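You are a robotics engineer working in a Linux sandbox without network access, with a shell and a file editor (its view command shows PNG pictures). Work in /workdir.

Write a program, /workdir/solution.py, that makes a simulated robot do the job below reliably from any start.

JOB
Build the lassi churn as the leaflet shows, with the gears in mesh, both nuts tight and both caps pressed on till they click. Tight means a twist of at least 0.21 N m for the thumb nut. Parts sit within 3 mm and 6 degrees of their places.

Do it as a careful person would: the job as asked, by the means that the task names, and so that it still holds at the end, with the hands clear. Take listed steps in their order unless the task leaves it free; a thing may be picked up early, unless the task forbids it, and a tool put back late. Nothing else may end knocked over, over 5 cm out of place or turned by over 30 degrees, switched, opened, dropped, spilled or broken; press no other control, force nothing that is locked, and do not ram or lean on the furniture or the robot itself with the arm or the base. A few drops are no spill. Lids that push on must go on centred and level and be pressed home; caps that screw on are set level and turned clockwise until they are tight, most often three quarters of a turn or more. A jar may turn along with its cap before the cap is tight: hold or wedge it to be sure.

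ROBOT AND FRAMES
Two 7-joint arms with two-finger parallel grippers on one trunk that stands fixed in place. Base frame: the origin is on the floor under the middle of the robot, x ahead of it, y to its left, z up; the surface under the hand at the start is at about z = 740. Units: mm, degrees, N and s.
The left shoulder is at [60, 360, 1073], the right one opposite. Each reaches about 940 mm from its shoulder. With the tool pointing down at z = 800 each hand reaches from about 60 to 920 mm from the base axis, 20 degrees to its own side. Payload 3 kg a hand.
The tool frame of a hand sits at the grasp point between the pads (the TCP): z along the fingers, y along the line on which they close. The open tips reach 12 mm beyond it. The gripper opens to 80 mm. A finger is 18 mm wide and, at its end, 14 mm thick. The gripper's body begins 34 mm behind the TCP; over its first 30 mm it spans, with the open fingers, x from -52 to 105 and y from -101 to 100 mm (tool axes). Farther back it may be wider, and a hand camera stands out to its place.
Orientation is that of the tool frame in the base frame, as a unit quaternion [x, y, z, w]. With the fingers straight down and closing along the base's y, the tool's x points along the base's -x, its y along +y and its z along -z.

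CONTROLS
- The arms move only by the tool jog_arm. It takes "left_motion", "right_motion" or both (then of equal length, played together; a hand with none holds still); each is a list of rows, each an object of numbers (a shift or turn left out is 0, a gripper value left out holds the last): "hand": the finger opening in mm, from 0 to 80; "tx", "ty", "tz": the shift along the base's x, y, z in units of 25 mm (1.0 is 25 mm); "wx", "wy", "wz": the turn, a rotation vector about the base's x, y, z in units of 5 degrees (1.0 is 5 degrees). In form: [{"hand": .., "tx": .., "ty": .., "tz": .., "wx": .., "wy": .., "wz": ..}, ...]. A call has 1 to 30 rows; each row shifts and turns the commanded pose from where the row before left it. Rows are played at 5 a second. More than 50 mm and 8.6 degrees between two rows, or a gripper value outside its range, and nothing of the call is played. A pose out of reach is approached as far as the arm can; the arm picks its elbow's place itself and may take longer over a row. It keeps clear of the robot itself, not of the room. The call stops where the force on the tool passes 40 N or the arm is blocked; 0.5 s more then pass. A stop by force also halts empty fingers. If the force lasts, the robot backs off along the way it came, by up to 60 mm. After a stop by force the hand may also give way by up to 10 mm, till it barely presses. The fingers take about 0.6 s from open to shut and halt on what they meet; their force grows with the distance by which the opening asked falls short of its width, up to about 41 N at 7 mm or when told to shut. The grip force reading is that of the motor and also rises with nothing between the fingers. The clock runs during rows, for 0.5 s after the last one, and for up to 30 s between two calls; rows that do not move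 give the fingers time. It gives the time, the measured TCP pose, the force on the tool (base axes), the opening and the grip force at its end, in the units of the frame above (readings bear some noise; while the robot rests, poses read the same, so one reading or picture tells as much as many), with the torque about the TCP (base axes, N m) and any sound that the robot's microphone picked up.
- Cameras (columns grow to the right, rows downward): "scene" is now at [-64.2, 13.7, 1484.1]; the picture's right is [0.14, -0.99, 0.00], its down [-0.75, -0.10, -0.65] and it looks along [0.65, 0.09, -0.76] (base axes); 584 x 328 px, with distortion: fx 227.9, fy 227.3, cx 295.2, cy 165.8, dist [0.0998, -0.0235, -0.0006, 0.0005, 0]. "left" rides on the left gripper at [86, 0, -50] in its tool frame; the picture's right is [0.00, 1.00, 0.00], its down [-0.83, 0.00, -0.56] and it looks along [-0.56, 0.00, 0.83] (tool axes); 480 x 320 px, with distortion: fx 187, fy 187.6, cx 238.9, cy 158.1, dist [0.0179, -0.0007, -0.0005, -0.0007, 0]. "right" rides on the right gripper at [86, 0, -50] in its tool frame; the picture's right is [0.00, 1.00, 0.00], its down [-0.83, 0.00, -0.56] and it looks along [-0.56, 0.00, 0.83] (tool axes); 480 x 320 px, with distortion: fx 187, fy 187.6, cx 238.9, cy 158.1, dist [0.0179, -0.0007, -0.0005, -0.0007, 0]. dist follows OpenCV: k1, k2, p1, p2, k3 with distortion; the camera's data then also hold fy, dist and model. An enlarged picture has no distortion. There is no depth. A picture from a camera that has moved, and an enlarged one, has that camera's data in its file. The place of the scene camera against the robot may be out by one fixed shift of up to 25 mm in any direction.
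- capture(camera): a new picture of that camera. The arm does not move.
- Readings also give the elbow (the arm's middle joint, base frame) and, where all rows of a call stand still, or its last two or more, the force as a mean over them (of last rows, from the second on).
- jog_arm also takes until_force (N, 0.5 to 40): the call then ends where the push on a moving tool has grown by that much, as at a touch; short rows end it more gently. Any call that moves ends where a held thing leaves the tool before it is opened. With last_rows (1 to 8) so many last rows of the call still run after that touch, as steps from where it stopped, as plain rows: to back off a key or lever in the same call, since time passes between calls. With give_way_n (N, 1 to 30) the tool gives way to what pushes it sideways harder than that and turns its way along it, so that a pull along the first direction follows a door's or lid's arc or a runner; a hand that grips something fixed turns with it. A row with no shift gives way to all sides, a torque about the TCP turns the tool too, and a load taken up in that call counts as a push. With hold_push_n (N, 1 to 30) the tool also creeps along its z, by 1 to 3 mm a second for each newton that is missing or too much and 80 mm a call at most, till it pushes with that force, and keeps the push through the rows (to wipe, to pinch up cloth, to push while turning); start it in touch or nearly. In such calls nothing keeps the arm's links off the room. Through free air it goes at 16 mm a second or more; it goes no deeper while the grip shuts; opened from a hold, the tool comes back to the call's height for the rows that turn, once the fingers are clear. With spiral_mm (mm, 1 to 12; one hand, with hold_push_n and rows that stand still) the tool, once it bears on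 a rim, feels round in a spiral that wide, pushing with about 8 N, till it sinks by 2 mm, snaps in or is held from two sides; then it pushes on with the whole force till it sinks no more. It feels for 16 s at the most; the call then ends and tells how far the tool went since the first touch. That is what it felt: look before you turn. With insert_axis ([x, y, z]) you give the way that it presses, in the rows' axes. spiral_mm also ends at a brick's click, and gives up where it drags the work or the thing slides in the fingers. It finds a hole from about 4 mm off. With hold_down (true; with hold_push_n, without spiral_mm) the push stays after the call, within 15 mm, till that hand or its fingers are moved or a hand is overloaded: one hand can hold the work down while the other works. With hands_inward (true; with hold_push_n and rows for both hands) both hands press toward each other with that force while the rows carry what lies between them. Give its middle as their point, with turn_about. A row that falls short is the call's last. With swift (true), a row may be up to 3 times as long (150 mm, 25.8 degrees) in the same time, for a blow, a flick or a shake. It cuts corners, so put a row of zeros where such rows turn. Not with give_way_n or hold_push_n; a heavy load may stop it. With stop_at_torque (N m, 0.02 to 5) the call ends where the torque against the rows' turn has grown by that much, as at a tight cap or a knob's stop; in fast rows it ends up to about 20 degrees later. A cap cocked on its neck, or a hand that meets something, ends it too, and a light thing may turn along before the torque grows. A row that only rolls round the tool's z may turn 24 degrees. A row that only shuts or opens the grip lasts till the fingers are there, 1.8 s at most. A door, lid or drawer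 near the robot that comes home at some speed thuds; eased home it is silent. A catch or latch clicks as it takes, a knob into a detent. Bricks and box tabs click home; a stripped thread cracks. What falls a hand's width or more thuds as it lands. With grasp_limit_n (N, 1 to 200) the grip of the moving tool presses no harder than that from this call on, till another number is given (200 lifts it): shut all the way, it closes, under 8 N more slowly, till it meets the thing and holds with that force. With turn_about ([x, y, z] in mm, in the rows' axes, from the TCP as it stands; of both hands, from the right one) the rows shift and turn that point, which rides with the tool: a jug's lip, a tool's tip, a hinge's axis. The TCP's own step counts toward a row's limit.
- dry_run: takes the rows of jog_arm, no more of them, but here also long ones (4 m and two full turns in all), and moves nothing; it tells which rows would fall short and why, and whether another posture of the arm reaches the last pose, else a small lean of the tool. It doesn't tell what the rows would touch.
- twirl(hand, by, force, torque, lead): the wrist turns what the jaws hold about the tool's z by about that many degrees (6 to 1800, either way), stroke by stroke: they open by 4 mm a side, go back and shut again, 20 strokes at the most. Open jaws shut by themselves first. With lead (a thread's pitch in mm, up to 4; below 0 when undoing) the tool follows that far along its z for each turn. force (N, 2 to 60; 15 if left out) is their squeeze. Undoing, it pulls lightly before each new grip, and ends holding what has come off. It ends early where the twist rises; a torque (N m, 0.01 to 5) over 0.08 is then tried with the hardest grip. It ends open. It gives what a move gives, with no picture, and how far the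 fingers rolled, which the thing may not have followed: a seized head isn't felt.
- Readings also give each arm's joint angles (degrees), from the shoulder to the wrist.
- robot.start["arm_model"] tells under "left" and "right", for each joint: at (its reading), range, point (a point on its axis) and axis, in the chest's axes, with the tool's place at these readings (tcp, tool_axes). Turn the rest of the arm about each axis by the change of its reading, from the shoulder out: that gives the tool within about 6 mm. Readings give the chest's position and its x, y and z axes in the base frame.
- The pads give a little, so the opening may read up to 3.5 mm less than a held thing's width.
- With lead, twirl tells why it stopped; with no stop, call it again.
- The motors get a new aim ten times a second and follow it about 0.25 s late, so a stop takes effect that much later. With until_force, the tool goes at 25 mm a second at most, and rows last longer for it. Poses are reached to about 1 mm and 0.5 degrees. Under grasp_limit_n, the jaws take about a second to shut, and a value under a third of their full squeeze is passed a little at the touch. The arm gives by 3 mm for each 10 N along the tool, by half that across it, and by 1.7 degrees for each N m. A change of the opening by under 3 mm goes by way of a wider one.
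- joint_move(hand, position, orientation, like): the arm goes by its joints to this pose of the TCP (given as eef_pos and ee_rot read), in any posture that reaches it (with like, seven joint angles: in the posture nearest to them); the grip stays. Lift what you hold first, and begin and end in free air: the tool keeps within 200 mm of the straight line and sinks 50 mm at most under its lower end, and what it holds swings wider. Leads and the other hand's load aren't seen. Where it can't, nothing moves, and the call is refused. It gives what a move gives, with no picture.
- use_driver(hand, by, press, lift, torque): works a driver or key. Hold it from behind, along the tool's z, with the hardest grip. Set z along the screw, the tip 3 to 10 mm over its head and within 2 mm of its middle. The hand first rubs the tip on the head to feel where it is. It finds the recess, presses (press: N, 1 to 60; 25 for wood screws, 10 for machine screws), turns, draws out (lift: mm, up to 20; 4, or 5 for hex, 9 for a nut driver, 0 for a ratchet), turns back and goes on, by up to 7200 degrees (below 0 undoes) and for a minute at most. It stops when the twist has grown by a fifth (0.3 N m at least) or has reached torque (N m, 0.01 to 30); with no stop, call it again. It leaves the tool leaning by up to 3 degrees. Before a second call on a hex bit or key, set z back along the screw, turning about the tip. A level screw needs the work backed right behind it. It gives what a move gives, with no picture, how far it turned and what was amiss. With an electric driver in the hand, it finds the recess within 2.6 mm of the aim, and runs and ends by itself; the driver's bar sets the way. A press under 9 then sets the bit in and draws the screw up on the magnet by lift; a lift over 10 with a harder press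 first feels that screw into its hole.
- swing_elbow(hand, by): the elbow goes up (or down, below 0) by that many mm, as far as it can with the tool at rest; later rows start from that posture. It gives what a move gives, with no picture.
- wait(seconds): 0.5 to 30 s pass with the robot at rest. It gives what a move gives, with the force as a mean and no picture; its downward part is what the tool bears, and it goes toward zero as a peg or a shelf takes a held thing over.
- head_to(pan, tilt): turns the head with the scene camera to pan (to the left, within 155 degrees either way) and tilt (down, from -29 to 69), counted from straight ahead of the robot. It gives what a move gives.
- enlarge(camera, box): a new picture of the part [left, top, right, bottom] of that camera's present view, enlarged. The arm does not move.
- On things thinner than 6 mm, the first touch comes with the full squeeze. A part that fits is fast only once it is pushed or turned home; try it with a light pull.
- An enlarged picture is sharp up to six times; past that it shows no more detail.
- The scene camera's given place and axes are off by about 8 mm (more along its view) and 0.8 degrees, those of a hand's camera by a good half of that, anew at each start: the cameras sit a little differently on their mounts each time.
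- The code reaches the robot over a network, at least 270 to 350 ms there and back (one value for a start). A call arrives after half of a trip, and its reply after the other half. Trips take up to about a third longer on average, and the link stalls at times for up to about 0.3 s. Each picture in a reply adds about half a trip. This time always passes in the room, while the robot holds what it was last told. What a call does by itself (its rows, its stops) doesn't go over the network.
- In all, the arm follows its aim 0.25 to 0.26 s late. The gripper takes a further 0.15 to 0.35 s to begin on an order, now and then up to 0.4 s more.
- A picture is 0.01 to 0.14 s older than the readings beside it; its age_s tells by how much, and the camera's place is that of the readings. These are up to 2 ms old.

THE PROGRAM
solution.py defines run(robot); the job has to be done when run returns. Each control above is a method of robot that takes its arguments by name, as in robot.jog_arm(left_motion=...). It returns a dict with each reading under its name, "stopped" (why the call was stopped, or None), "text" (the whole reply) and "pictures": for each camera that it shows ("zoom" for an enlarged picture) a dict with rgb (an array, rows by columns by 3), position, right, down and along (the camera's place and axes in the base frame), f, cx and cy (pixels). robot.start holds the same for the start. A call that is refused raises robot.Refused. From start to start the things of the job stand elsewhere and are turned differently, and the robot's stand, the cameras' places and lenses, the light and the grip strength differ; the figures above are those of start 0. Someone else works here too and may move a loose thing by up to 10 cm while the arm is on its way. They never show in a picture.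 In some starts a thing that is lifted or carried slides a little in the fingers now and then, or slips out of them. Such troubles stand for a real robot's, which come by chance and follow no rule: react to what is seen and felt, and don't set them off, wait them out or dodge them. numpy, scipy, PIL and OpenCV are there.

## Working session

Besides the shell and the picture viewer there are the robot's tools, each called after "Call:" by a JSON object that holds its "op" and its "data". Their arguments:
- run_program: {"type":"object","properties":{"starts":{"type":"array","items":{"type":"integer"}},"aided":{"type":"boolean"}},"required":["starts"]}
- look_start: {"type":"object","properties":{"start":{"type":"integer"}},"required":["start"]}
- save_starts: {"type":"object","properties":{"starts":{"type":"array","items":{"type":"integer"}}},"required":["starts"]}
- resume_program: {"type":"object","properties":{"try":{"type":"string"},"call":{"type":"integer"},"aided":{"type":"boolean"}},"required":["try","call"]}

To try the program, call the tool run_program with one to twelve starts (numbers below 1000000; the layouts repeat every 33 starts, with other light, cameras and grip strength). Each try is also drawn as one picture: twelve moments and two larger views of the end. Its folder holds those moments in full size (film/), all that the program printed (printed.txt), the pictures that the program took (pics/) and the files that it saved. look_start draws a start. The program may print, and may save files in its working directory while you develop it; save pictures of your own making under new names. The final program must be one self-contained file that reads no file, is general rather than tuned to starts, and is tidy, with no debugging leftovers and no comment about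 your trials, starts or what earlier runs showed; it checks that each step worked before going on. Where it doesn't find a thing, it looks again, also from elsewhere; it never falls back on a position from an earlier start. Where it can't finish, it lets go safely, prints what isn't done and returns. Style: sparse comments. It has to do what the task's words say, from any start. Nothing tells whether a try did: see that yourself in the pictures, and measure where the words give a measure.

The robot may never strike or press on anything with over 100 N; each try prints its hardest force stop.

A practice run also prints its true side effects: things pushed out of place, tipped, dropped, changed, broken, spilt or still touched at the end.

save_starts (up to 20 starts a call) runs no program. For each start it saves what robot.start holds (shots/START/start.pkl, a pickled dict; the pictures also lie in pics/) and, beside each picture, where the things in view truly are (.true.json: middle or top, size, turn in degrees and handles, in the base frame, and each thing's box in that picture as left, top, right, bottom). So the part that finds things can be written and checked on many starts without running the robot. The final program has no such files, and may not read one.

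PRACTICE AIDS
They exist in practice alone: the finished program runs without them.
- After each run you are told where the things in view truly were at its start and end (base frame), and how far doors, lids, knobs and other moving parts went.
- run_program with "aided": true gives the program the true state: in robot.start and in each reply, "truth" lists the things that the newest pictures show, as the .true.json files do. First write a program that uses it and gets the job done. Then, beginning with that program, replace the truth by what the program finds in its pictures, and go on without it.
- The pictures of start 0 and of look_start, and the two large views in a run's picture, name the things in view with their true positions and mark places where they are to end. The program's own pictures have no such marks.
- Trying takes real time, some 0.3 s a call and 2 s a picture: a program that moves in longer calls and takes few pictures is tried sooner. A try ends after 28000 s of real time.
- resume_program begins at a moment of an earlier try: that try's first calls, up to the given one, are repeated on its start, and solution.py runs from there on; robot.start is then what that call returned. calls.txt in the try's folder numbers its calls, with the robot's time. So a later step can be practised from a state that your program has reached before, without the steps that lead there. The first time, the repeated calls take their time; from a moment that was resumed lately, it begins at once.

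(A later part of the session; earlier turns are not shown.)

View /workdir/view/a.png

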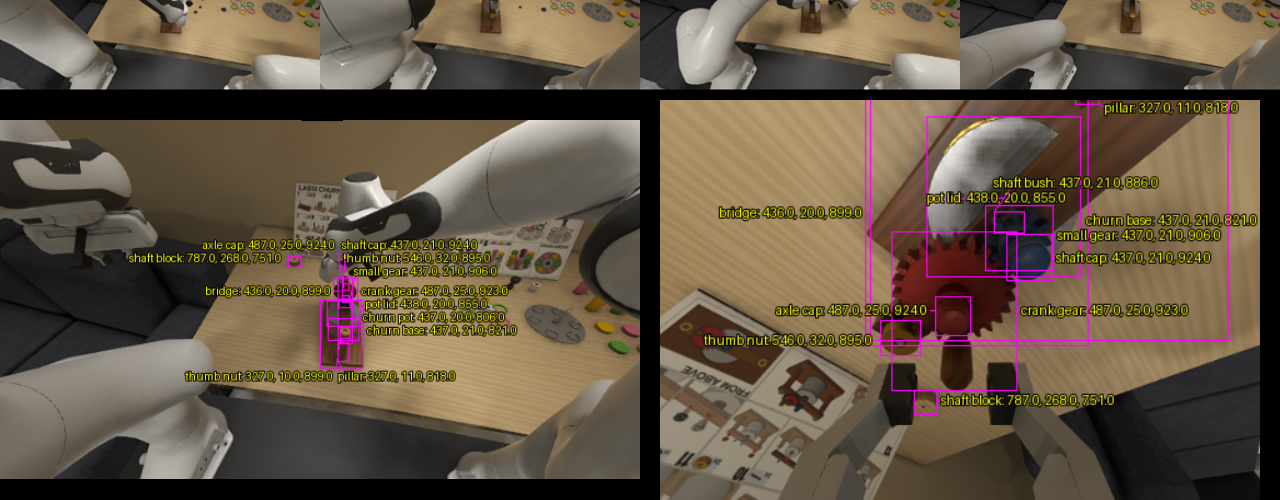

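View /workdir/view/b.png

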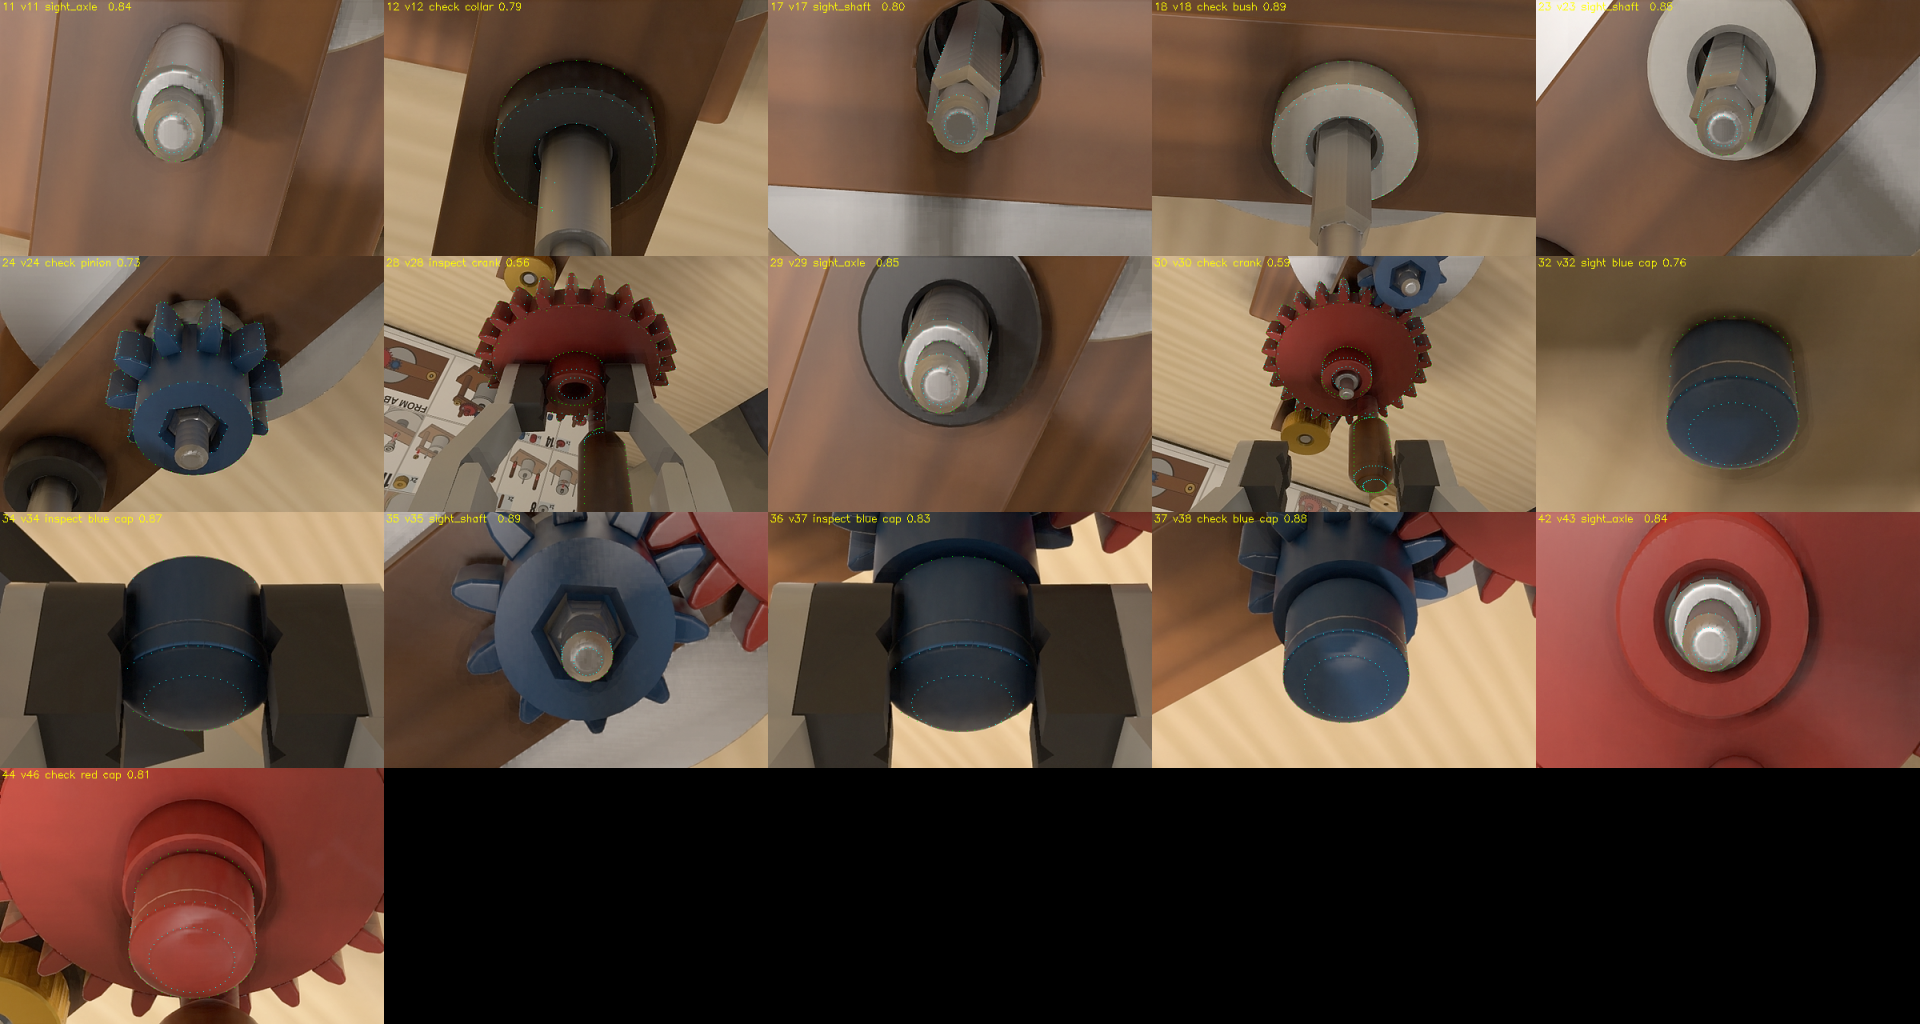

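```bash
cd /workdir && ls && wc -l src/*.py dev/*.py tools/*.py && cat src/a_geometry.py src/b_shapes.py
```

```text
dev
pics
runs
shots
solution.py
src
start0
tools
view
   95 src/a_geometry.py
  184 src/b_shapes.py
  147 src/c_vision.py
  133 src/d_chart.py
  163 src/e_arm.py
  232 src/f_bench.py
  213 src/g_job.py
   52 dev/debug.py
   19 dev/e1.py
   31 dev/e2.py
   40 dev/e3.py
   22 dev/e4.py
   81 dev/lib0.py
   12 tools/build.py
   45 tools/cal1.py
   51 tools/cal2.py
   60 tools/common.py
   14 tools/ed.py
   47 tools/meas.py
   17 tools/mont.py
   13 tools/show.py
   15 tools/t1.py
    9 tools/t10.py
    8 tools/t2.py
   51 tools/t3.py
   17 tools/t4.py
   18 tools/t5.py
   22 tools/t6.py
   15 tools/t7.py
    3 tools/t8.py
   14 tools/t9.py
    8 tools/truth.py
 1851 total
"""Builds the lassi churn: finds the parts with the hand cameras and fits them in the leaflet's order."""
from functools import cached_property, lru_cache

import cv2
import numpy as np
from scipy.spatial.transform import Rotation

TABLE = 740.0
UP = np.array([0.0, 0.0, 1.0])


class Trouble(Exception):
    """A step did not go as it should."""


# ---------------------------------------------------------------- poses

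def turn(vector):
    return cv2.Rodrigues(np.radians(np.asarray(vector, float)))[0]


def turn_of(R):
    return Rotation.from_matrix(R[:3, :3]).as_rotvec(degrees=True)


def pose(position=(0, 0, 0), rotation=(0, 0, 0)):
    T = np.eye(4)
    T[:3, :3] = rotation if np.ndim(rotation) == 2 else turn(rotation)
    T[:3, 3] = position
    return T


def upright(position, yaw=0.0):
    return pose(position, (0, 0, yaw))


def inverse(T):
    return pose(-T[:3, 3] @ T[:3, :3], T[:3, :3].T)


def carry(T, points):
    return np.asarray(points, float) @ T[:3, :3].T + T[:3, 3]


def shifted(T, by):
    return pose(T[:3, 3] + by, T[:3, :3])


def at_height(T, z):
    return shifted(T, (z - T[2, 3]) * UP)


def yaw_of(T):
    return np.degrees(np.arctan2(T[1, 0], T[0, 0]))


def tilt_of(T):
    return np.degrees(np.arccos(np.clip(T[2, 2], -1, 1)))


def heading(yaw):
    return np.array([np.cos(np.radians(yaw)), np.sin(np.radians(yaw)), 0.0])


def bearing(vector):
    return np.degrees(np.arctan2(vector[1], vector[0]))


def wrap(angle, period=360):
    return (angle + period / 2) % period - period / 2


def length(vectors):
    return np.linalg.norm(vectors, axis=-1)


def unit(vectors):
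    return vectors / np.maximum(length(vectors), 1e-9)[..., None]


def swing(a, b):
    """The shortest rotation that takes direction a to direction b."""
    axis = np.cross(a, b)
    return turn(unit(axis) * np.degrees(np.arctan2(length(axis), np.dot(a, b))))


def grid(*axes):
    return np.stack(np.meshgrid(*axes, indexing="ij"), -1).reshape(-1, len(axes))


def circle(radius, count, start=0.0):
    angles = np.radians(start + np.arange(count) * 360 / count)
    return radius * np.c_[np.cos(angles), np.sin(angles)]


# ---------------------------------------------------------------- shapes

class Shape:
    """Edge samples (point, tangent, the two face normals, weight as a crease) and convex solids."""

    def __init__(self, edges=(), solids=()):
        self.edges = np.array(edges, float).reshape(-1, 13)
        self.solids = list(solids)

    def __add__(self, other):
        return Shape(np.r_[self.edges, other.edges], self.solids + other.solids)

    def placed(self, T):
        edges = self.edges.copy()
        edges[:, :12] = (edges[:, :12].reshape(-1, 3) @ T[:3, :3].T).reshape(-1, 12)
        edges[:, :3] += T[:3, 3]
        back = np.linalg.inv(T)
        return Shape(edges, [planes @ back for planes in self.solids])

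    def repeated(self, count, start=0.0):
        copies = (self.placed(upright((0, 0, 0), start + 360 * k / count)) for k in range(count))
        return sum(copies, Shape())

    def blank(self):
        return Shape((), self.solids)

    @cached_property
    def cloud(self):
        points = self.edges[:, :3]
        return points[np.unique(np.round(points / [4, 4, 1]), axis=0, return_index=True)[1]]

    def above(self, height):
        return Shape(self.edges[self.edges[:, 2] > height], self.solids)

    def hides(self, eye, points):
        hidden = np.zeros(len(points), bool)
        for planes in self.solids:
            near = planes[:, :3] @ eye + planes[:, 3]
            slope = (points - eye) @ planes[:, :3].T + 1e-9
            cut = -near / slope
            enters = np.where(slope < 0, cut, 0).max(1, initial=0)
            leaves = np.where(slope > 0, cut, 1).min(1, initial=1)
            hidden |= enters < leaves
        return hidden

    def outline(self, eye, cover=None):
        """Points, tangents and weights of the edges that show from the eye."""
        sight = eye - self.edges[:, :3]
        first = (self.edges[:, 6:9] * sight).sum(1) > 0
        second = (self.edges[:, 9:12] * sight).sum(1) > 0
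        weight = np.where(first != second, 1.0, first * self.edges[:, 12])
        edges, weight = self.edges[weight > 0], weight[weight > 0]
        shown = ~self.hides(eye, edges[:, :3])
        if cover is not None:
            shown &= ~cover.hides(eye, edges[:, :3])
        return edges[shown, :3], edges[shown, 3:6], weight[shown]


def solid(corners, low, high, inset=0.15):
    corners = np.asarray(corners, float)
    side = unit(np.roll(corners, -1, 0) - corners)
    normals = np.c_[side[:, 1], -side[:, 0]]
    walls = np.c_[normals, np.zeros(len(corners)), inset - (normals * corners).sum(1)]
    return Shape((), [np.r_[walls, [[0, 0, 1, inset - high], [0, 0, -1, inset + low]]]])


def rectangle(x0, x1, y0, y1):
    return [(x0, y0), (x1, y0), (x1, y1), (x0, y1)]


def line(a, b, first, second, crease, spacing):
    a, b = np.array(a, float), np.array(b, float)
    count = max(1, round(length(b - a) / spacing))
    return [np.r_[a + (b - a) * (k + 0.5) / count, unit(b - a), first, second, crease] for k in range(count)]


def prism(corners, low, high, spacing=2.0, crease=0.4):
    corners = np.asarray(corners, float)
    body = solid(corners, low, high)
    normals = body.solids[0][:len(corners), :3]
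    edges = []
    for k, (a, b) in enumerate(zip(corners, np.roll(corners, -1, 0))):
        edges += line([*a, low], [*b, low], normals[k], -UP, crease, spacing)
        edges += line([*a, high], [*b, high], normals[k], UP, crease, spacing)
        edges += line([*a, low], [*a, high], normals[k], normals[k - 1], crease, spacing)
    return Shape(edges) + body


def lathe(profile, count=40, spacing=2.0, crease=0.4):
    """The edges of a turned surface; the profile (radius, height) runs up the outside, then inward."""
    profile = np.array(profile, float)
    slope = unit(np.diff(profile, axis=0))
    edges = []

    def normal(k, angle):
        return heading(angle) * slope[k, 1] - UP * slope[k, 0]

    for angle in np.arange(count) * 360 / count:
        points = profile[:, :1] * heading(angle) + profile[:, 1:] * UP
        for k in range(len(slope)):
            if k:
                edges.append(np.r_[points[k], heading(angle + 90), normal(k - 1, angle), normal(k, angle), crease])
            if profile[k + 1, 1] - profile[k, 1] > 2.5:
                sides = normal(k, angle - 180 / count), normal(k, angle + 180 / count)
                edges += line(points[k], points[k + 1], *sides, 0, spacing)
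    return Shape(edges)


def drum(radius, low, high, bevel=0.6, **style):
    body = solid(circle(radius, 20), low, high, 0.15 + bevel / 2)
    if not bevel:
        return lathe([(0, low), (radius, low), (radius, high), (0, high)], **style) + body
    inner = radius - bevel
    return lathe([(0, low), (inner, low), (radius, low + bevel), (radius, high - bevel), (inner, high), (0, high)],
                 **{"crease": 0.2, **style}) + body


def mark(corners, z, spacing=1.5, crease=0.6):
    """An outline on a face that looks up, such as the mouth of a bore."""
    edges = []
    for a, b in zip(corners, np.roll(corners, -1, 0)):
        edges += line([*a, z], [*b, z], UP, UP, crease, spacing)
    return Shape(edges)


def hexagon(across_flats):
    return circle(across_flats / np.sqrt(3), 6, 30)


def mouth(radius, z, crease=0.6):
    return mark(circle(radius * 1.008, 24), z, 10, crease)


def open_pads():
    strokes = [((8.8, 1.5, 9.66), (8.8, 8, 9.66)), ((8.8, 9.55, -5), (8.8, 9.55, 8)),
               ((8.8, 14.43, -4), (8.8, 14.43, 8)), ((7, 8.1, -6), (-7, 8.1, -6)),
               ((-7.76, 1, -6), (-7.76, 7.5, -6)), ((8.8, 10, -5.88), (8.8, 13.5, -5.88)),
               ((-5, -0.14, -6), (-7.7, -0.14, -6))]
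    pad = Shape([edge for a, b in strokes for edge in line(a, b, (1, 0, -1), (1, 0, -1), 1, 0.7)])
    pad = pad.placed(pose((0, 40, 0)))
    return pad + pad.placed(np.diag([1.0, -1, 1, 1]))


@lru_cache(None)
def fingers(opening):
    tip = solid(rectangle(-9.6, 9.6, -0.6, 16), -8, 12.8)
    shank = solid(rectangle(-11, 11, 8, 27), -36, -6)
    return (tip + shank).placed(pose((0, opening / 2, 0))).repeated(2)


BOARD, ROD_SPAN, ROD_TOP, AXLE_SPAN = 22.0, 110.0, 162.0, 51.0
ROD = drum(4, BOARD, ROD_TOP, 1.0, count=20, spacing=6)
RING = lathe([(55.65, BOARD), (55.65, 27.6), (52.73, 27.6), (50.7, 24.5)], 90, 9, 0.8)
HOLDER = drum(25, -4, 17.5, 0, count=48, spacing=4, crease=0.2)
FLANGE = mark(circle(7.8, 48), 22, 10, 1.0) + solid(circle(4.8, 12), 22, 149)
SHAFT_BAR = (prism(hexagon(8), 22, 149, 3.0, 0.6)
             + lathe([(3, 149), (3, 157.3), (1.6, 159), (0, 159)], 24, 1.0) + solid(circle(3, 12), 149, 158))
POT_WALL = solid(rectangle(48.1, 49, -9.9, 9.9), 0, 87.8).repeated(16)
CAP = lathe([(0, 0), (9, 0), (9, 12.2), (6, 14), (0, 14)], crease=0.2) + solid(circle(9, 20), 0, 12.2)
SOCKET = mouth(9, 23, 1.0) + mouth(6, 23, 1.0)
AXLE = (drum(5, 14, 41, count=20) + drum(3, 41, 50, 1.2, count=24)).placed(pose((AXLE_SPAN, 0, 0)))
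SHAPES = {
    "base": prism(rectangle(-134.8, 134.8, -67.3, 67.3), 0, 19.5, 6, 0.1) + RING + ROD.placed(pose((ROD_SPAN, 0, 0))).repeated(2),
    "pot": lathe([(50, 6), (50, 88), (48, 88), (48, 6)], 90, 8, 1.0) + POT_WALL,
    "shaft": FLANGE + SHAFT_BAR,
    "wheel": drum(11, 0, 18, 0) + mark(hexagon(11.4), 18) + prism(rectangle(9, 33.8, -1.8, 1.8), 0, 9).repeated(6),
    "spacer": drum(10, 0, 12) + mouth(6.1, 12, 0.3),
    "lid": drum(54, 0, 9, 0, count=90, crease=0.8) + drum(15, 9, 22) + mouth(7.2, 22, 0.2),
    "pillar": drum(14, 0, 112, spacing=4) + mouth(6, 112, 0.3),
    "bridge": (prism(rectangle(-128, 128, -18, 18), 0, 14, 4) + mouth(9, 14, 1.0)
               + mouth(4.8, 14, 1.0).placed(pose((ROD_SPAN, 0, 0))).repeated(2) + AXLE),
    "nut": drum(14, 4, 15) + drum(9, 0, 4) + mouth(5.1, 15),
    "bush": drum(11.5, 11, 19) + drum(8.5, 0, 11) + mouth(6, 19, 0.3),
    "collar": drum(12, 0, 8) + mouth(6, 8, 0.3),
    "pinion": (drum(11.1, 0, 20, 0) + mark(hexagon(11.4), 20)
               + prism([(10, -1.8), (14.2, -2.0), (17.4, -0.8), (17.4, 0.8), (14.2, 2.0), (10, 1.8)], 0, 10).repeated(10)),
    "crank": (drum(32.2, 0, 10, 0, count=24) + drum(11, 10, 18, 0) + mouth(6.2, 18)
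              + prism([(31.5, -2.2), (35, -2.0), (38.7, -0.8), (38.7, 0.8), (35, 2.0), (31.5, 2.2)], 0, 10, 4).repeated(24, 7.5)
              + drum(8, 22, 54, 3.5).placed(pose((27, 0, 0)))),
    "blue cap": CAP,
    "red cap": CAP,
}
```

```bash
cd /workdir && cat src/c_vision.py src/d_chart.py
```

```text
# ---------------------------------------------------------------- fitting shapes to pictures

MOUNT = pose((86.5, 0, -50.4), turn((0, -34.18, 0)) @ turn((0, 0, 90)))


def sample(image, pixels):
    flat = np.ascontiguousarray(pixels, np.float32).reshape(-1, pixels.shape[-2], 2)
    return cv2.remap(image, flat, None, cv2.INTER_LINEAR).reshape(pixels.shape[:-1] + image.shape[2:])


def blur(image, sigma):
    return cv2.GaussianBlur(image, (0, 0), sigma)


class View:
    """An enlarged picture of a hand camera, with the poses of the tool and the camera."""

    def __init__(self, picture, mount, opening):
        self.rgb = picture["rgb"]
        self.f, self.centre = picture["f"], np.array([picture["cx"], picture["cy"]])
        self.size = np.array(self.rgb.shape[1::-1])
        axes = Rotation.from_matrix(np.c_[picture["right"], picture["down"], picture["along"]]).as_matrix()
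        self.tool = pose(picture["position"], axes) @ inverse(MOUNT)
        self.camera = self.tool @ mount
        self.fingers = fingers(round(opening)).placed(self.tool)
        self.tensors = {}

    def pixels(self, local):
        return self.f * local[..., :2] / np.maximum(local[..., 2:], 1.0) + self.centre

    def project(self, points):
        return self.pixels(carry(inverse(self.camera), points))

    def contains(self, pixels, margin=4):
        return ((pixels > margin) & (pixels < self.size - 1 - margin)).all(-1)

    def tensor(self, sigma):
        """Colour gradient tensor in units of the picture's grain, with shadow edges played down."""
        if sigma not in self.tensors:
            image = blur(self.rgb.astype(np.float32), sigma)
            around = blur(image, 2 * sigma + 2) + 8
            level = length(around)[..., None]
            hue = around / level
            gx, gy = ((g - 0.6 * hue * (g * hue).sum(2, keepdims=True)) / np.sqrt(level)
                      for g in np.gradient(image, axis=(1, 0)))
            xx, yy, xy = (gx * gx).sum(2), (gy * gy).sum(2), (gx * gy).sum(2)
            grain = 4 * np.median(xx + yy) + (0.03 / sigma) ** 2
            self.tensors[sigma] = (np.dstack([xx + yy, xx - yy, 2 * xy]) / grain).astype(np.float32)
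        return self.tensors[sigma]


class Trace:
    """The edges of a shape as one view should show them."""

    def __init__(self, view, shape, to_camera, cover=None):
        points, tangents, weight = shape.outline(inverse(to_camera)[:3, 3], cover)
        pixels = view.pixels(carry(to_camera, points))
        along = view.pixels(carry(to_camera, points + 0.1 * tangents)) - pixels
        self.scale = view.f / np.median(carry(to_camera, shape.edges[:, :3])[:, 2])
        keep = view.contains(pixels)
        self.view, self.points, self.pixels = view, points[keep], pixels[keep]
        self.weight = (weight * np.minimum(10 * length(along) / self.scale, 1))[keep]
        self.normals = unit(along[keep])[:, ::-1] * [1, -1]
        nx, ny = self.normals.T
        self.double = np.c_[nx * nx - ny * ny, 2 * nx * ny]

    def agreement(self, pixels, sigma):
        """How well the picture's edges run along the trace when it is drawn at these pixels."""
        t = sample(self.view.tensor(sigma), pixels)
        return (t[..., 1:] * self.double).sum(-1) / (t[..., 0] + 1) @ self.weight

    def snap(self, reach):
        """The offset to the nearest strong edge across each sample, and the trust in it."""
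        steps = np.arange(-reach - 1, reach + 1.01, 0.5)
        t = sample(self.view.tensor(1.2), self.pixels[:, None] + steps[:, None] * self.normals[:, None])
        across = np.sqrt(np.maximum((t[..., 1:] * self.double[:, None]).sum(-1), 0))
        left, middle, right = across[:, :-2], across[:, 1:-1], across[:, 2:]
        merit = np.sqrt(middle) * np.exp(-(steps[1:-1] / reach) ** 2) * ((middle > left) & (middle >= right))
        best = np.arange(len(merit)), merit.argmax(1)
        a, b, c = left[best], middle[best], right[best]
        offset = steps[1:-1][best[1]] + np.clip(0.25 * (c - a) / (2 * b - a - c + 1e-6), -0.5, 0.5)
        return offset, (merit[best] > 0) * b * b / (t[:, 1:-1, 0][best] + 1)


def settle(shots, place, spread, x=None, reaches=(1.6, 1.0, 0.6, 0.4, 0.4)):
    """Adjusts x until the shapes, put before their cameras by place(x), lie on the pictures' edges."""
    spread = np.asarray(spread, float)
    x = np.zeros(len(spread)) if x is None else np.array(x, float)
    free = np.flatnonzero(spread)
    support = 0.0
    for reach in reaches:
        now = place(x)
        nudged = [place(x + 0.01 * np.eye(len(x))[k]) for k in free]
        normal, pull = np.diag(spread[free] ** -2), -x[free] / spread[free] ** 2
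        found = total = 0.0
        for k, (view, shape, cover) in enumerate(shots):
            trace = Trace(view, shape, now[k], cover)
            if len(trace.points) < 8:
                continue
            window = max(reach * trace.scale, 2.0 + reach)
            offset, trust = trace.snap(window)
            moved = np.array([view.pixels(carry(T[k], trace.points)) for T in nudged]) - trace.pixels
            slope = (moved * trace.normals).sum(-1).T / 0.01
            weight = 0.15 * trace.weight * trust / (1 + (2.5 * offset / window) ** 2)
            normal += slope.T * weight @ slope
            pull += slope.T * weight @ offset
            found += trace.weight @ (trust * (abs(offset) < 0.7 * window))
            total += trace.weight.sum()
        x[free] += np.linalg.solve(normal, pull)
        support = found / max(total, 15)
    return x, support


def locate(views, shape, guess, spread, sweep=(0, 0, 0), turns=((0, 0, 0),), frame=None, cover=None, step=1.0):
    """The pose of a shape near a guess, and the share of its edges that the pictures bear out.

    The shifts within sweep and the given turns are tried first, in the axes of frame and about its origin.
    """
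    frame = pose(guess[:3, 3]) if frame is None else frame
    local = inverse(frame) @ guess
    to_cameras = [inverse(view.camera) @ frame for view in views]
    covers = [view.fingers + (cover or Shape()) for view in views]
    shifts = grid(*(np.linspace(-s, s, 2 * round(s / step) + 1) for s in sweep))

    def place(x):
        return [T @ pose(x[:3], x[3:]) @ local for T in to_cameras]

    def shots(x):
        back = inverse(frame @ pose(x[:3], x[3:]) @ local)
        return [(view, shape, hidden.placed(back)) for view, hidden in zip(views, covers)]

    tries = []
    for rotation in turns:
        x = np.r_[0, 0, 0, rotation]
        score, total = np.zeros(len(shifts)), 1e-6
        for (view, _, hidden), T, to_camera in zip(shots(x), place(x), to_cameras):
            trace = Trace(view, shape, T, hidden)
            if len(trace.points) >= 8:
                pixels = view.pixels(carry(T, trace.points) + (shifts @ to_camera[:3, :3].T)[:, None])
                score += trace.agreement(pixels, 1.2 * max(1, round(trace.scale * step / 3.5)))
                total += trace.weight.sum()
        tries.append((score.max() / total, np.r_[shifts[score.argmax()], rotation]))
    tries.sort(key=lambda entry: -entry[0])
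    x, support = max((settle(shots(x), place, spread, x) for _, x in tries[:2]), key=lambda entry: entry[1])
    return frame @ pose(x[:3], x[3:]) @ local, support




# ---------------------------------------------------------------- finding parts on the table

def tint(rgb):
    """Redness, blueness and brightness on a log scale."""
    red, green, blue = np.moveaxis(np.log(np.asarray(rgb, np.float32) + 10), -1, 0)
    return np.stack([red - green, blue - green, (red + green + blue) / 3], -1)


class Look:
    """A part from above: how far it spreads, and its upper face's height, circles, and tint within a band."""

    def __init__(self, spread, height, circles, band, colour):
        self.spread, self.height, self.circles, self.band, self.colour = spread, height, circles, band, np.array(colour)

    def mismatch(self, colour):
        error = length((colour - self.colour) * [1, 1, 0.3])
        return 0.5 * (error / (0.1 + 0.4 * length(self.colour[:2]))) ** 2


LOOKS = {
    "base": Look(150, 27, (52.7, 55.6), (10, 45), (0.22, -0.07, -0.4)),
    "pot": Look(50, 88, (49,), (0, 45), (-0.11, 0.19, -0.46)),
    "lid": Look(54, 9, (54,), (25, 50), (-0.13, 0.23, 0.28)),
    "crank": Look(39, 19, (5.5, 11), (7, 28), (0.72, 0.1, -0.68)),
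    "red cap": Look(9, 12, (9,), (0, 7), (0.68, 0.13, -0.5)),
    "wheel": Look(34, 19, (5, 11), (6, 10), (0.49, -0.24, -0.31)),
    "pinion": Look(18, 19, (5, 11), (6, 13), (-0.34, 0.48, -0.55)),
    "bridge": Look(128, 14, (9,), (11, 16), (0.23, -0.1, -0.44)),
    "pillar": Look(14, 112, (5, 14), (7, 13), (0.24, -0.13, -0.53)),
    "nut": Look(14, 14, (4.5, 14), (6, 13), (0.08, -0.5, -0.21)),
    "bush": Look(12, 19, (5, 11.3), (6, 10), (-0.12, 0.21, 0.31)),
    "spacer": Look(10, 12, (5, 10), (5, 9), (-0.48, -0.13, -0.46)),
    "blue cap": Look(9, 12, (9,), (0, 7), (-0.43, 0.57, -0.41)),
    "collar": Look(12, 9, (5.5, 12), (6, 11), (-0.07, 0.16, -0.69)),
    "shaft": Look(25, 23, (8, 25), (10, 23), (0.04, -0.1, -0.06)),
}
LEAFLET = 420.0
BOARDS = {"base": (135, 67.5), "bridge": (128, 18)}


class Chart:
    """The table from above, merged from several views for one height at a time."""

    STEP, CORNER, SIZE = 1.5, np.array([150.0, -650.0]), (600, 900)

    def __init__(self, views):
        self.views, self.layers = views, {}
        rows, columns = np.indices(self.SIZE[::-1])
        self.places = (self.CORNER + self.STEP * np.dstack([columns, rows])).astype(np.float32)
        self.woods = [np.median(tint(rgb[weight > 0.3][::7]), 0) for rgb, weight in self.flattened(0)]

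    def flattened(self, height):
        plane = np.array([[self.STEP, 0, self.CORNER[0]], [0, self.STEP, self.CORNER[1]],
                          [0, 0, TABLE + height], [0, 0, 1]])
        for view in self.views:
            lens = np.array([[view.f, 0, view.centre[0]], [0, view.f, view.centre[1]], [0, 0, 1]])
            frame = np.pad(np.ones(view.size[::-1] - 10, np.float32), 5)
            flat = cv2.warpPerspective(np.dstack([view.rgb, frame]), lens @ inverse(view.camera)[:3] @ plane,
                                       self.SIZE, flags=cv2.WARP_INVERSE_MAP | cv2.INTER_LINEAR)
            eye = view.camera[:3, 3].astype(np.float32)
            slant = np.hypot(*np.moveaxis(self.places - eye[:2], -1, 0)) / (eye[2] - TABLE - height)
            yield flat[..., :3], (flat[..., 3] * np.clip(1.5 - slant, 0, 0.7)).astype(np.float32)

    def layer(self, height):
        """The tint against the table's, and the edge direction as a doubled angle."""
        if height not in self.layers:
            total = np.zeros((*self.SIZE[::-1], 6), np.float32)
            for wood, (rgb, weight) in zip(self.woods, self.flattened(height)):
                x, y, w, h = cv2.boundingRect((weight > 0).astype(np.uint8))
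                if min(w, h) > 2:
                    part = np.s_[y:y + h, x:x + w]
                    colour = tint(rgb[part]) - wood
                    gy, gx = np.gradient(blur(colour, 0.8), axis=(0, 1))
                    xx, yy, xy = (np.einsum("ijk,ijk->ij", a, b) for a, b in ((gx, gx), (gy, gy), (gx, gy)))
                    power = xx + yy + 0.025 ** 2
                    features = np.dstack([colour, (xx - yy) / power, 2 * xy / power, np.ones_like(power)])
                    total[part] += weight[part][..., None] * features
            self.layers[height] = total[..., :5] / np.maximum(total[..., 5:], 0.5)
        return self.layers[height]

    def kernel_places(self, radius):
        half = int(radius / self.STEP) + 2
        rows, columns = np.indices((2 * half + 1,) * 2) - half
        return self.STEP * (columns + 1j * rows)

    def roundness(self, height, radii):
        """How well edges follow these circles around each place."""
        offset = self.kernel_places(max(radii))
        rings = sum(np.maximum(0, 1 - abs(abs(offset) - radius) / self.STEP) for radius in radii)
        kernel = rings / rings.sum() * np.exp(2j * np.angle(offset))
        layer = self.layer(height)
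        return cv2.filter2D(layer[..., 3], -1, kernel.real) + cv2.filter2D(layer[..., 4], -1, kernel.imag)

    def around(self, image, inner, outer):
        radius = abs(self.kernel_places(outer))
        band = (radius >= inner) & (radius <= outer)
        return cv2.filter2D(image, -1, band / band.sum())

    def likeness(self, look):
        colour = self.layer(look.height)[..., :3]
        crowded = self.around(length(colour[..., :2]), look.spread + 6, look.spread + 16) * (look.height < 30)
        return self.roundness(look.height, look.circles) - look.mismatch(self.around(colour, *look.band)) - 1.5 * crowded

    def board_yaw(self, centre, height, half_length, half_width):
        sides = grid(np.linspace(-half_length, half_length, 60), (-half_width, half_width)) @ [1, 1j]
        turns = np.exp(1j * np.radians(np.arange(180.0)))[:, None]
        points = (complex(*(centre - self.CORNER)) + turns * sides) / self.STEP
        seen = sample(self.layer(height)[..., 3:].copy(), np.dstack([points.real, points.imag])) @ [1, 1j]
        return float((seen / turns ** 2).real.mean(1).argmin())

    def find(self, kind, allowed):
        """The pose of the likeliest part of this kind among the allowed places, and its likeness."""
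        likeness = np.where(allowed, self.likeness(LOOKS[kind]), -9)
        best = np.unravel_index(likeness.argmax(), likeness.shape)
        centre, yaw = self.places[best], 0.0
        if kind in BOARDS:
            yaw = self.board_yaw(centre, 14, *BOARDS[kind])
        return upright((*centre, TABLE + (4 if kind == "shaft" else 0)), yaw), likeness[best]

    def leaflets(self):
        """The middles of the pale front edges of the two leaflets that stand behind the parts."""
        colour = self.layer(4)
        strip = cv2.blur(np.clip((colour[..., 1] - colour[..., 0]) / 0.3, 0, 1) * (colour[..., 2] > -0.6), (5, 1))
        step = cv2.blur(strip - np.roll(strip, 6, 1) - 0.2, (1, round(LEAFLET / self.STEP)), borderType=cv2.BORDER_CONSTANT)
        step[self.places[..., 0] < 650] = -1
        edges = []
        while len(edges) < 2 and step.max() > 0.03:
            edges.append(self.places[np.unravel_index(step.argmax(), step.shape)])
            apart = abs(self.places - edges[-1])
            step[(apart[..., 0] > 60) | (apart[..., 1] < LEAFLET)] = -1
        return edges
```

```bash
cd /workdir && cat src/e_arm.py
```

```text
# ---------------------------------------------------------------- arms

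DOWN = np.diag([-1.0, 1.0, -1.0])
PALM = 34.0


def tool_at(position, yaw, lean=0.0):
    return pose(position, turn((0, 0, yaw)) @ turn((0, -lean, 0)) @ DOWN)


def clearance(tool, opening, cloud):
    """The least distance from the hand to a cloud of points; below zero where they overlap."""
    local = carry(inverse(tool), cloud)
    local[:, 1] = abs(local[:, 1])
    local = local[(abs(local[:, 0]) < 150) & (local[:, 1] < 140)]
    gap = opening / 2
    boxes = np.array([[(-9.5, gap, -7), (9.5, gap + 15, 12)], [(-11, gap + 6, -34), (11, gap + 27, -7)],
                      [(-20, 0, -100), (20, 103, -PALM)], [(-32, 0, -100), (32, 75, -PALM)],
                      [(-53, 0, -80), (0, 17, -43)], [(0, 0, -100), (112, 15, -46)],
                      [(-92, 0, -260), (92, 92, -107)]])
    outside = np.maximum(boxes[:, :1] - local, local - boxes[:, 1:])
    return (length(np.maximum(outside, 0)) + np.minimum(outside.max(-1), 0)).min(initial=30)


class Arm:
    def __init__(self, robot, side):
        self.robot, self.side = robot, side
        self.sign = 1 if side == "left" else -1
        self.shoulder = np.add(robot.start["chest position"], robot.start["arm_model"][side]["point"][1])
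        self.rest = tool_at(self.shoulder + [270, 200 * self.sign, 10], 20 * self.sign)
        self.mount, self.load, self.held = MOUNT, None, None
        self.read(robot.start)
        self.aim = self.pose

    def read(self, reply):
        self.reply = reply
        self.pose = pose(reply[self.side + "_eef_pos"], Rotation.from_quat(reply[self.side + "_ee_rot"]).as_matrix())
        self.force = np.array(reply[self.side + "_ft_force"])
        self.opening = reply[self.side + "_opening"]
        self.joints = np.array(reply[self.side + "_joint angles"])

    def split(self, T):
        """Position, tilt and yaw, the yaw counted the way round that the wrist can turn."""
        tilt = swing(-UP, T[:3, 2])
        middle = bearing(T[:3, 3] - self.shoulder) - 45 * self.sign
        return np.r_[T[:3, 3], turn_of(tilt)[:2], middle + wrap(yaw_of(tilt.T @ T[:3, :3] @ DOWN) - middle)]

    def twist(self, T):
        return self.split(T)[5] - bearing(T[:3, 3] - self.shoulder) + 45 * self.sign

    def stretch(self, T):
        flange = T[:3, 3] - 207 * T[:3, 2] - self.shoulder
        return length(flange - 88 * unit(flange - T[:3, 2] * (flange @ T[:3, 2])))

    def strain(self, T):
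        """Zero for an easy pose, growing toward the limits of reach and wrist turn, and infinite past them."""
        stretch, twist = self.stretch(T), abs(self.twist(T))
        if not 235 < stretch < 708 or twist > 150:
            return np.inf
        return max(stretch - 660, 290 - stretch, 0) / 5 + (twist / 60) ** 2

    def within_reach(self, T):
        while self.stretch(T) > 708:
            T = shifted(T, 3 * heading(bearing(self.shoulder - T[:3, 3])))
        return T

    def path(self, *goals, speed=200.0, count=None):
        """Poses a row apart that lead through the goals, easing in and out of each leg."""
        poses, start = [], self.split(self.aim)
        for goal in goals:
            leg = self.split(goal) - start
            rows = max(5 * length(leg[:3]) / speed, length(leg[3:]) / 7.5, 1e-3)
            if count or speed > 60 and rows > 1:
                pace = np.r_[0.5, np.ones(count - 2 if count else int(np.ceil(rows - 0.9))), 0.4]
            else:
                pace = np.ones(int(np.ceil(rows)))
            for x in start + np.cumsum(pace)[:, None] / pace.sum() * leg:
                poses.append(pose(x[:3], turn((*x[3:5], 0)) @ turn((0, 0, x[5])) @ DOWN))
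            start = start + leg
        return poses

    def rows(self, poses, opening=None):
        rows = []
        for a, b in zip([self.aim] + poses, poses):
            steps = np.r_[(b - a)[:3, 3] / 25, turn_of(b[:3, :3] @ a[:3, :3].T) / 5]
            rows.append(dict(zip(("tx", "ty", "tz", "wx", "wy", "wz"), steps.tolist())))
            if opening is not None:
                rows[-1]["hand"] = float(np.clip(opening, 0, 80))
        return {self.side + "_motion": rows}

    def follow(self, poses, opening=None, **options):
        """Plays the poses; true if nothing stopped the hand."""
        for first in range(0, len(poses), 30):
            part = poses[first:first + 30]
            self.read(self.robot.jog_arm(**self.rows(part, opening), **options))
            if "on the row's line" in (self.reply["stopped"] or ""):
                way = np.concatenate([np.linspace(a, b, 30) for a, b in zip([self.aim] + part, part)])
                reached = way[length((way - self.pose)[:, :3, 3]).argmin()]
                self.aim = pose(reached[:3, 3], turn_of(reached))
            elif self.reply["stopped"] or "hold_push_n" in options or length((part[-1] - self.pose)[:3, 3]) > 15:
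                note('   stop:', self.reply["stopped"], 'short', (part[-1] - self.pose)[:3, 3], 'F', self.force)  #D
                self.aim = self.pose
            else:
                self.aim = part[-1]
                continue
            return False
        return True

    def move(self, *goals, speed=200.0, opening=None, **options):
        return self.follow(self.path(*goals, speed=speed), opening, **options)

    def grip(self, opening, **options):
        self.follow([self.aim], opening, **options)

    def work(self, control, **options):
        self.read(getattr(self.robot, control)(hand=self.side, **options))
        self.aim = self.pose

    def unwind(self):
        """Brings the elbow back over the line from shoulder to hand once it has wandered off."""
        if max(abs(self.joints[[2, 4]])) > 35:
            aim = self.aim
            like = self.joints * [0, 1, 0, 1, 0, 1, 0]
            like[0] = -self.sign * bearing(aim[:3, 3] - self.shoulder)
            like[6] = self.sign * self.twist(aim) - 45
            note('unwind', self.side, self.joints)  #D
            self.work("joint_move", position=aim[:3, 3].tolist(), like=like.tolist(),
                      orientation=Rotation.from_matrix(aim[:3, :3]).as_quat().tolist())
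            note('unwound', self.joints, (self.pose - aim)[:3, 3])  #D

    def picture(self, box):
        reply = self.robot.enlarge(camera=self.side, box=[int(edge) for edge in box])
        view = View(reply["pictures"]["zoom"], self.mount, self.opening)
        log_view(self, view, reply)  #D
        if length(self.force[:2]) < 3:
            error = inverse(self.aim) @ view.tool
            self.aim = self.aim @ pose(0.4 * error[:3, 3], 0.4 * turn_of(error))
        return view

    def look(self, points, margin):
        """An enlarged picture of the points with a margin in mm around them."""
        local = carry(inverse(self.aim @ self.mount), np.reshape(points, (-1, 3)))
        local = (local[:, None] + margin * np.r_[np.eye(3), -np.eye(3)]).reshape(-1, 3)
        size = np.array([480, 320])
        pixels = np.clip(187.3 * local[:, :2] / np.maximum(local[:, 2:], 5) + [239, 158], 0, size)
        half = size * max((np.ptp(pixels, axis=0) / size).max(), 1 / 6) / 2
        middle = np.clip((pixels.min(0) + pixels.max(0)) / 2, half, size - half)
        return self.picture(np.r_[middle - half, middle + half])


def move_both(arms, goals, opening=None):
    count = max(len(arm.path(goal)) for arm, goal in zip(arms, goals)) + 1
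    paths = [arm.path(goal, count=count) for arm, goal in zip(arms, goals)]
    for first in range(0, count, 30):
        left, right = (arm.rows(poses[first:first + 30], opening) for arm, poses in zip(arms, paths))
        reply = arms[0].robot.jog_arm(**left, **right)
        for arm, poses in zip(arms, paths):
            arm.read(reply)
            arm.aim = arm.pose if reply["stopped"] else poses[:first + 30][-1]
        if reply["stopped"]:
            raise Trouble("the arms were stopped: " + reply["stopped"])
```

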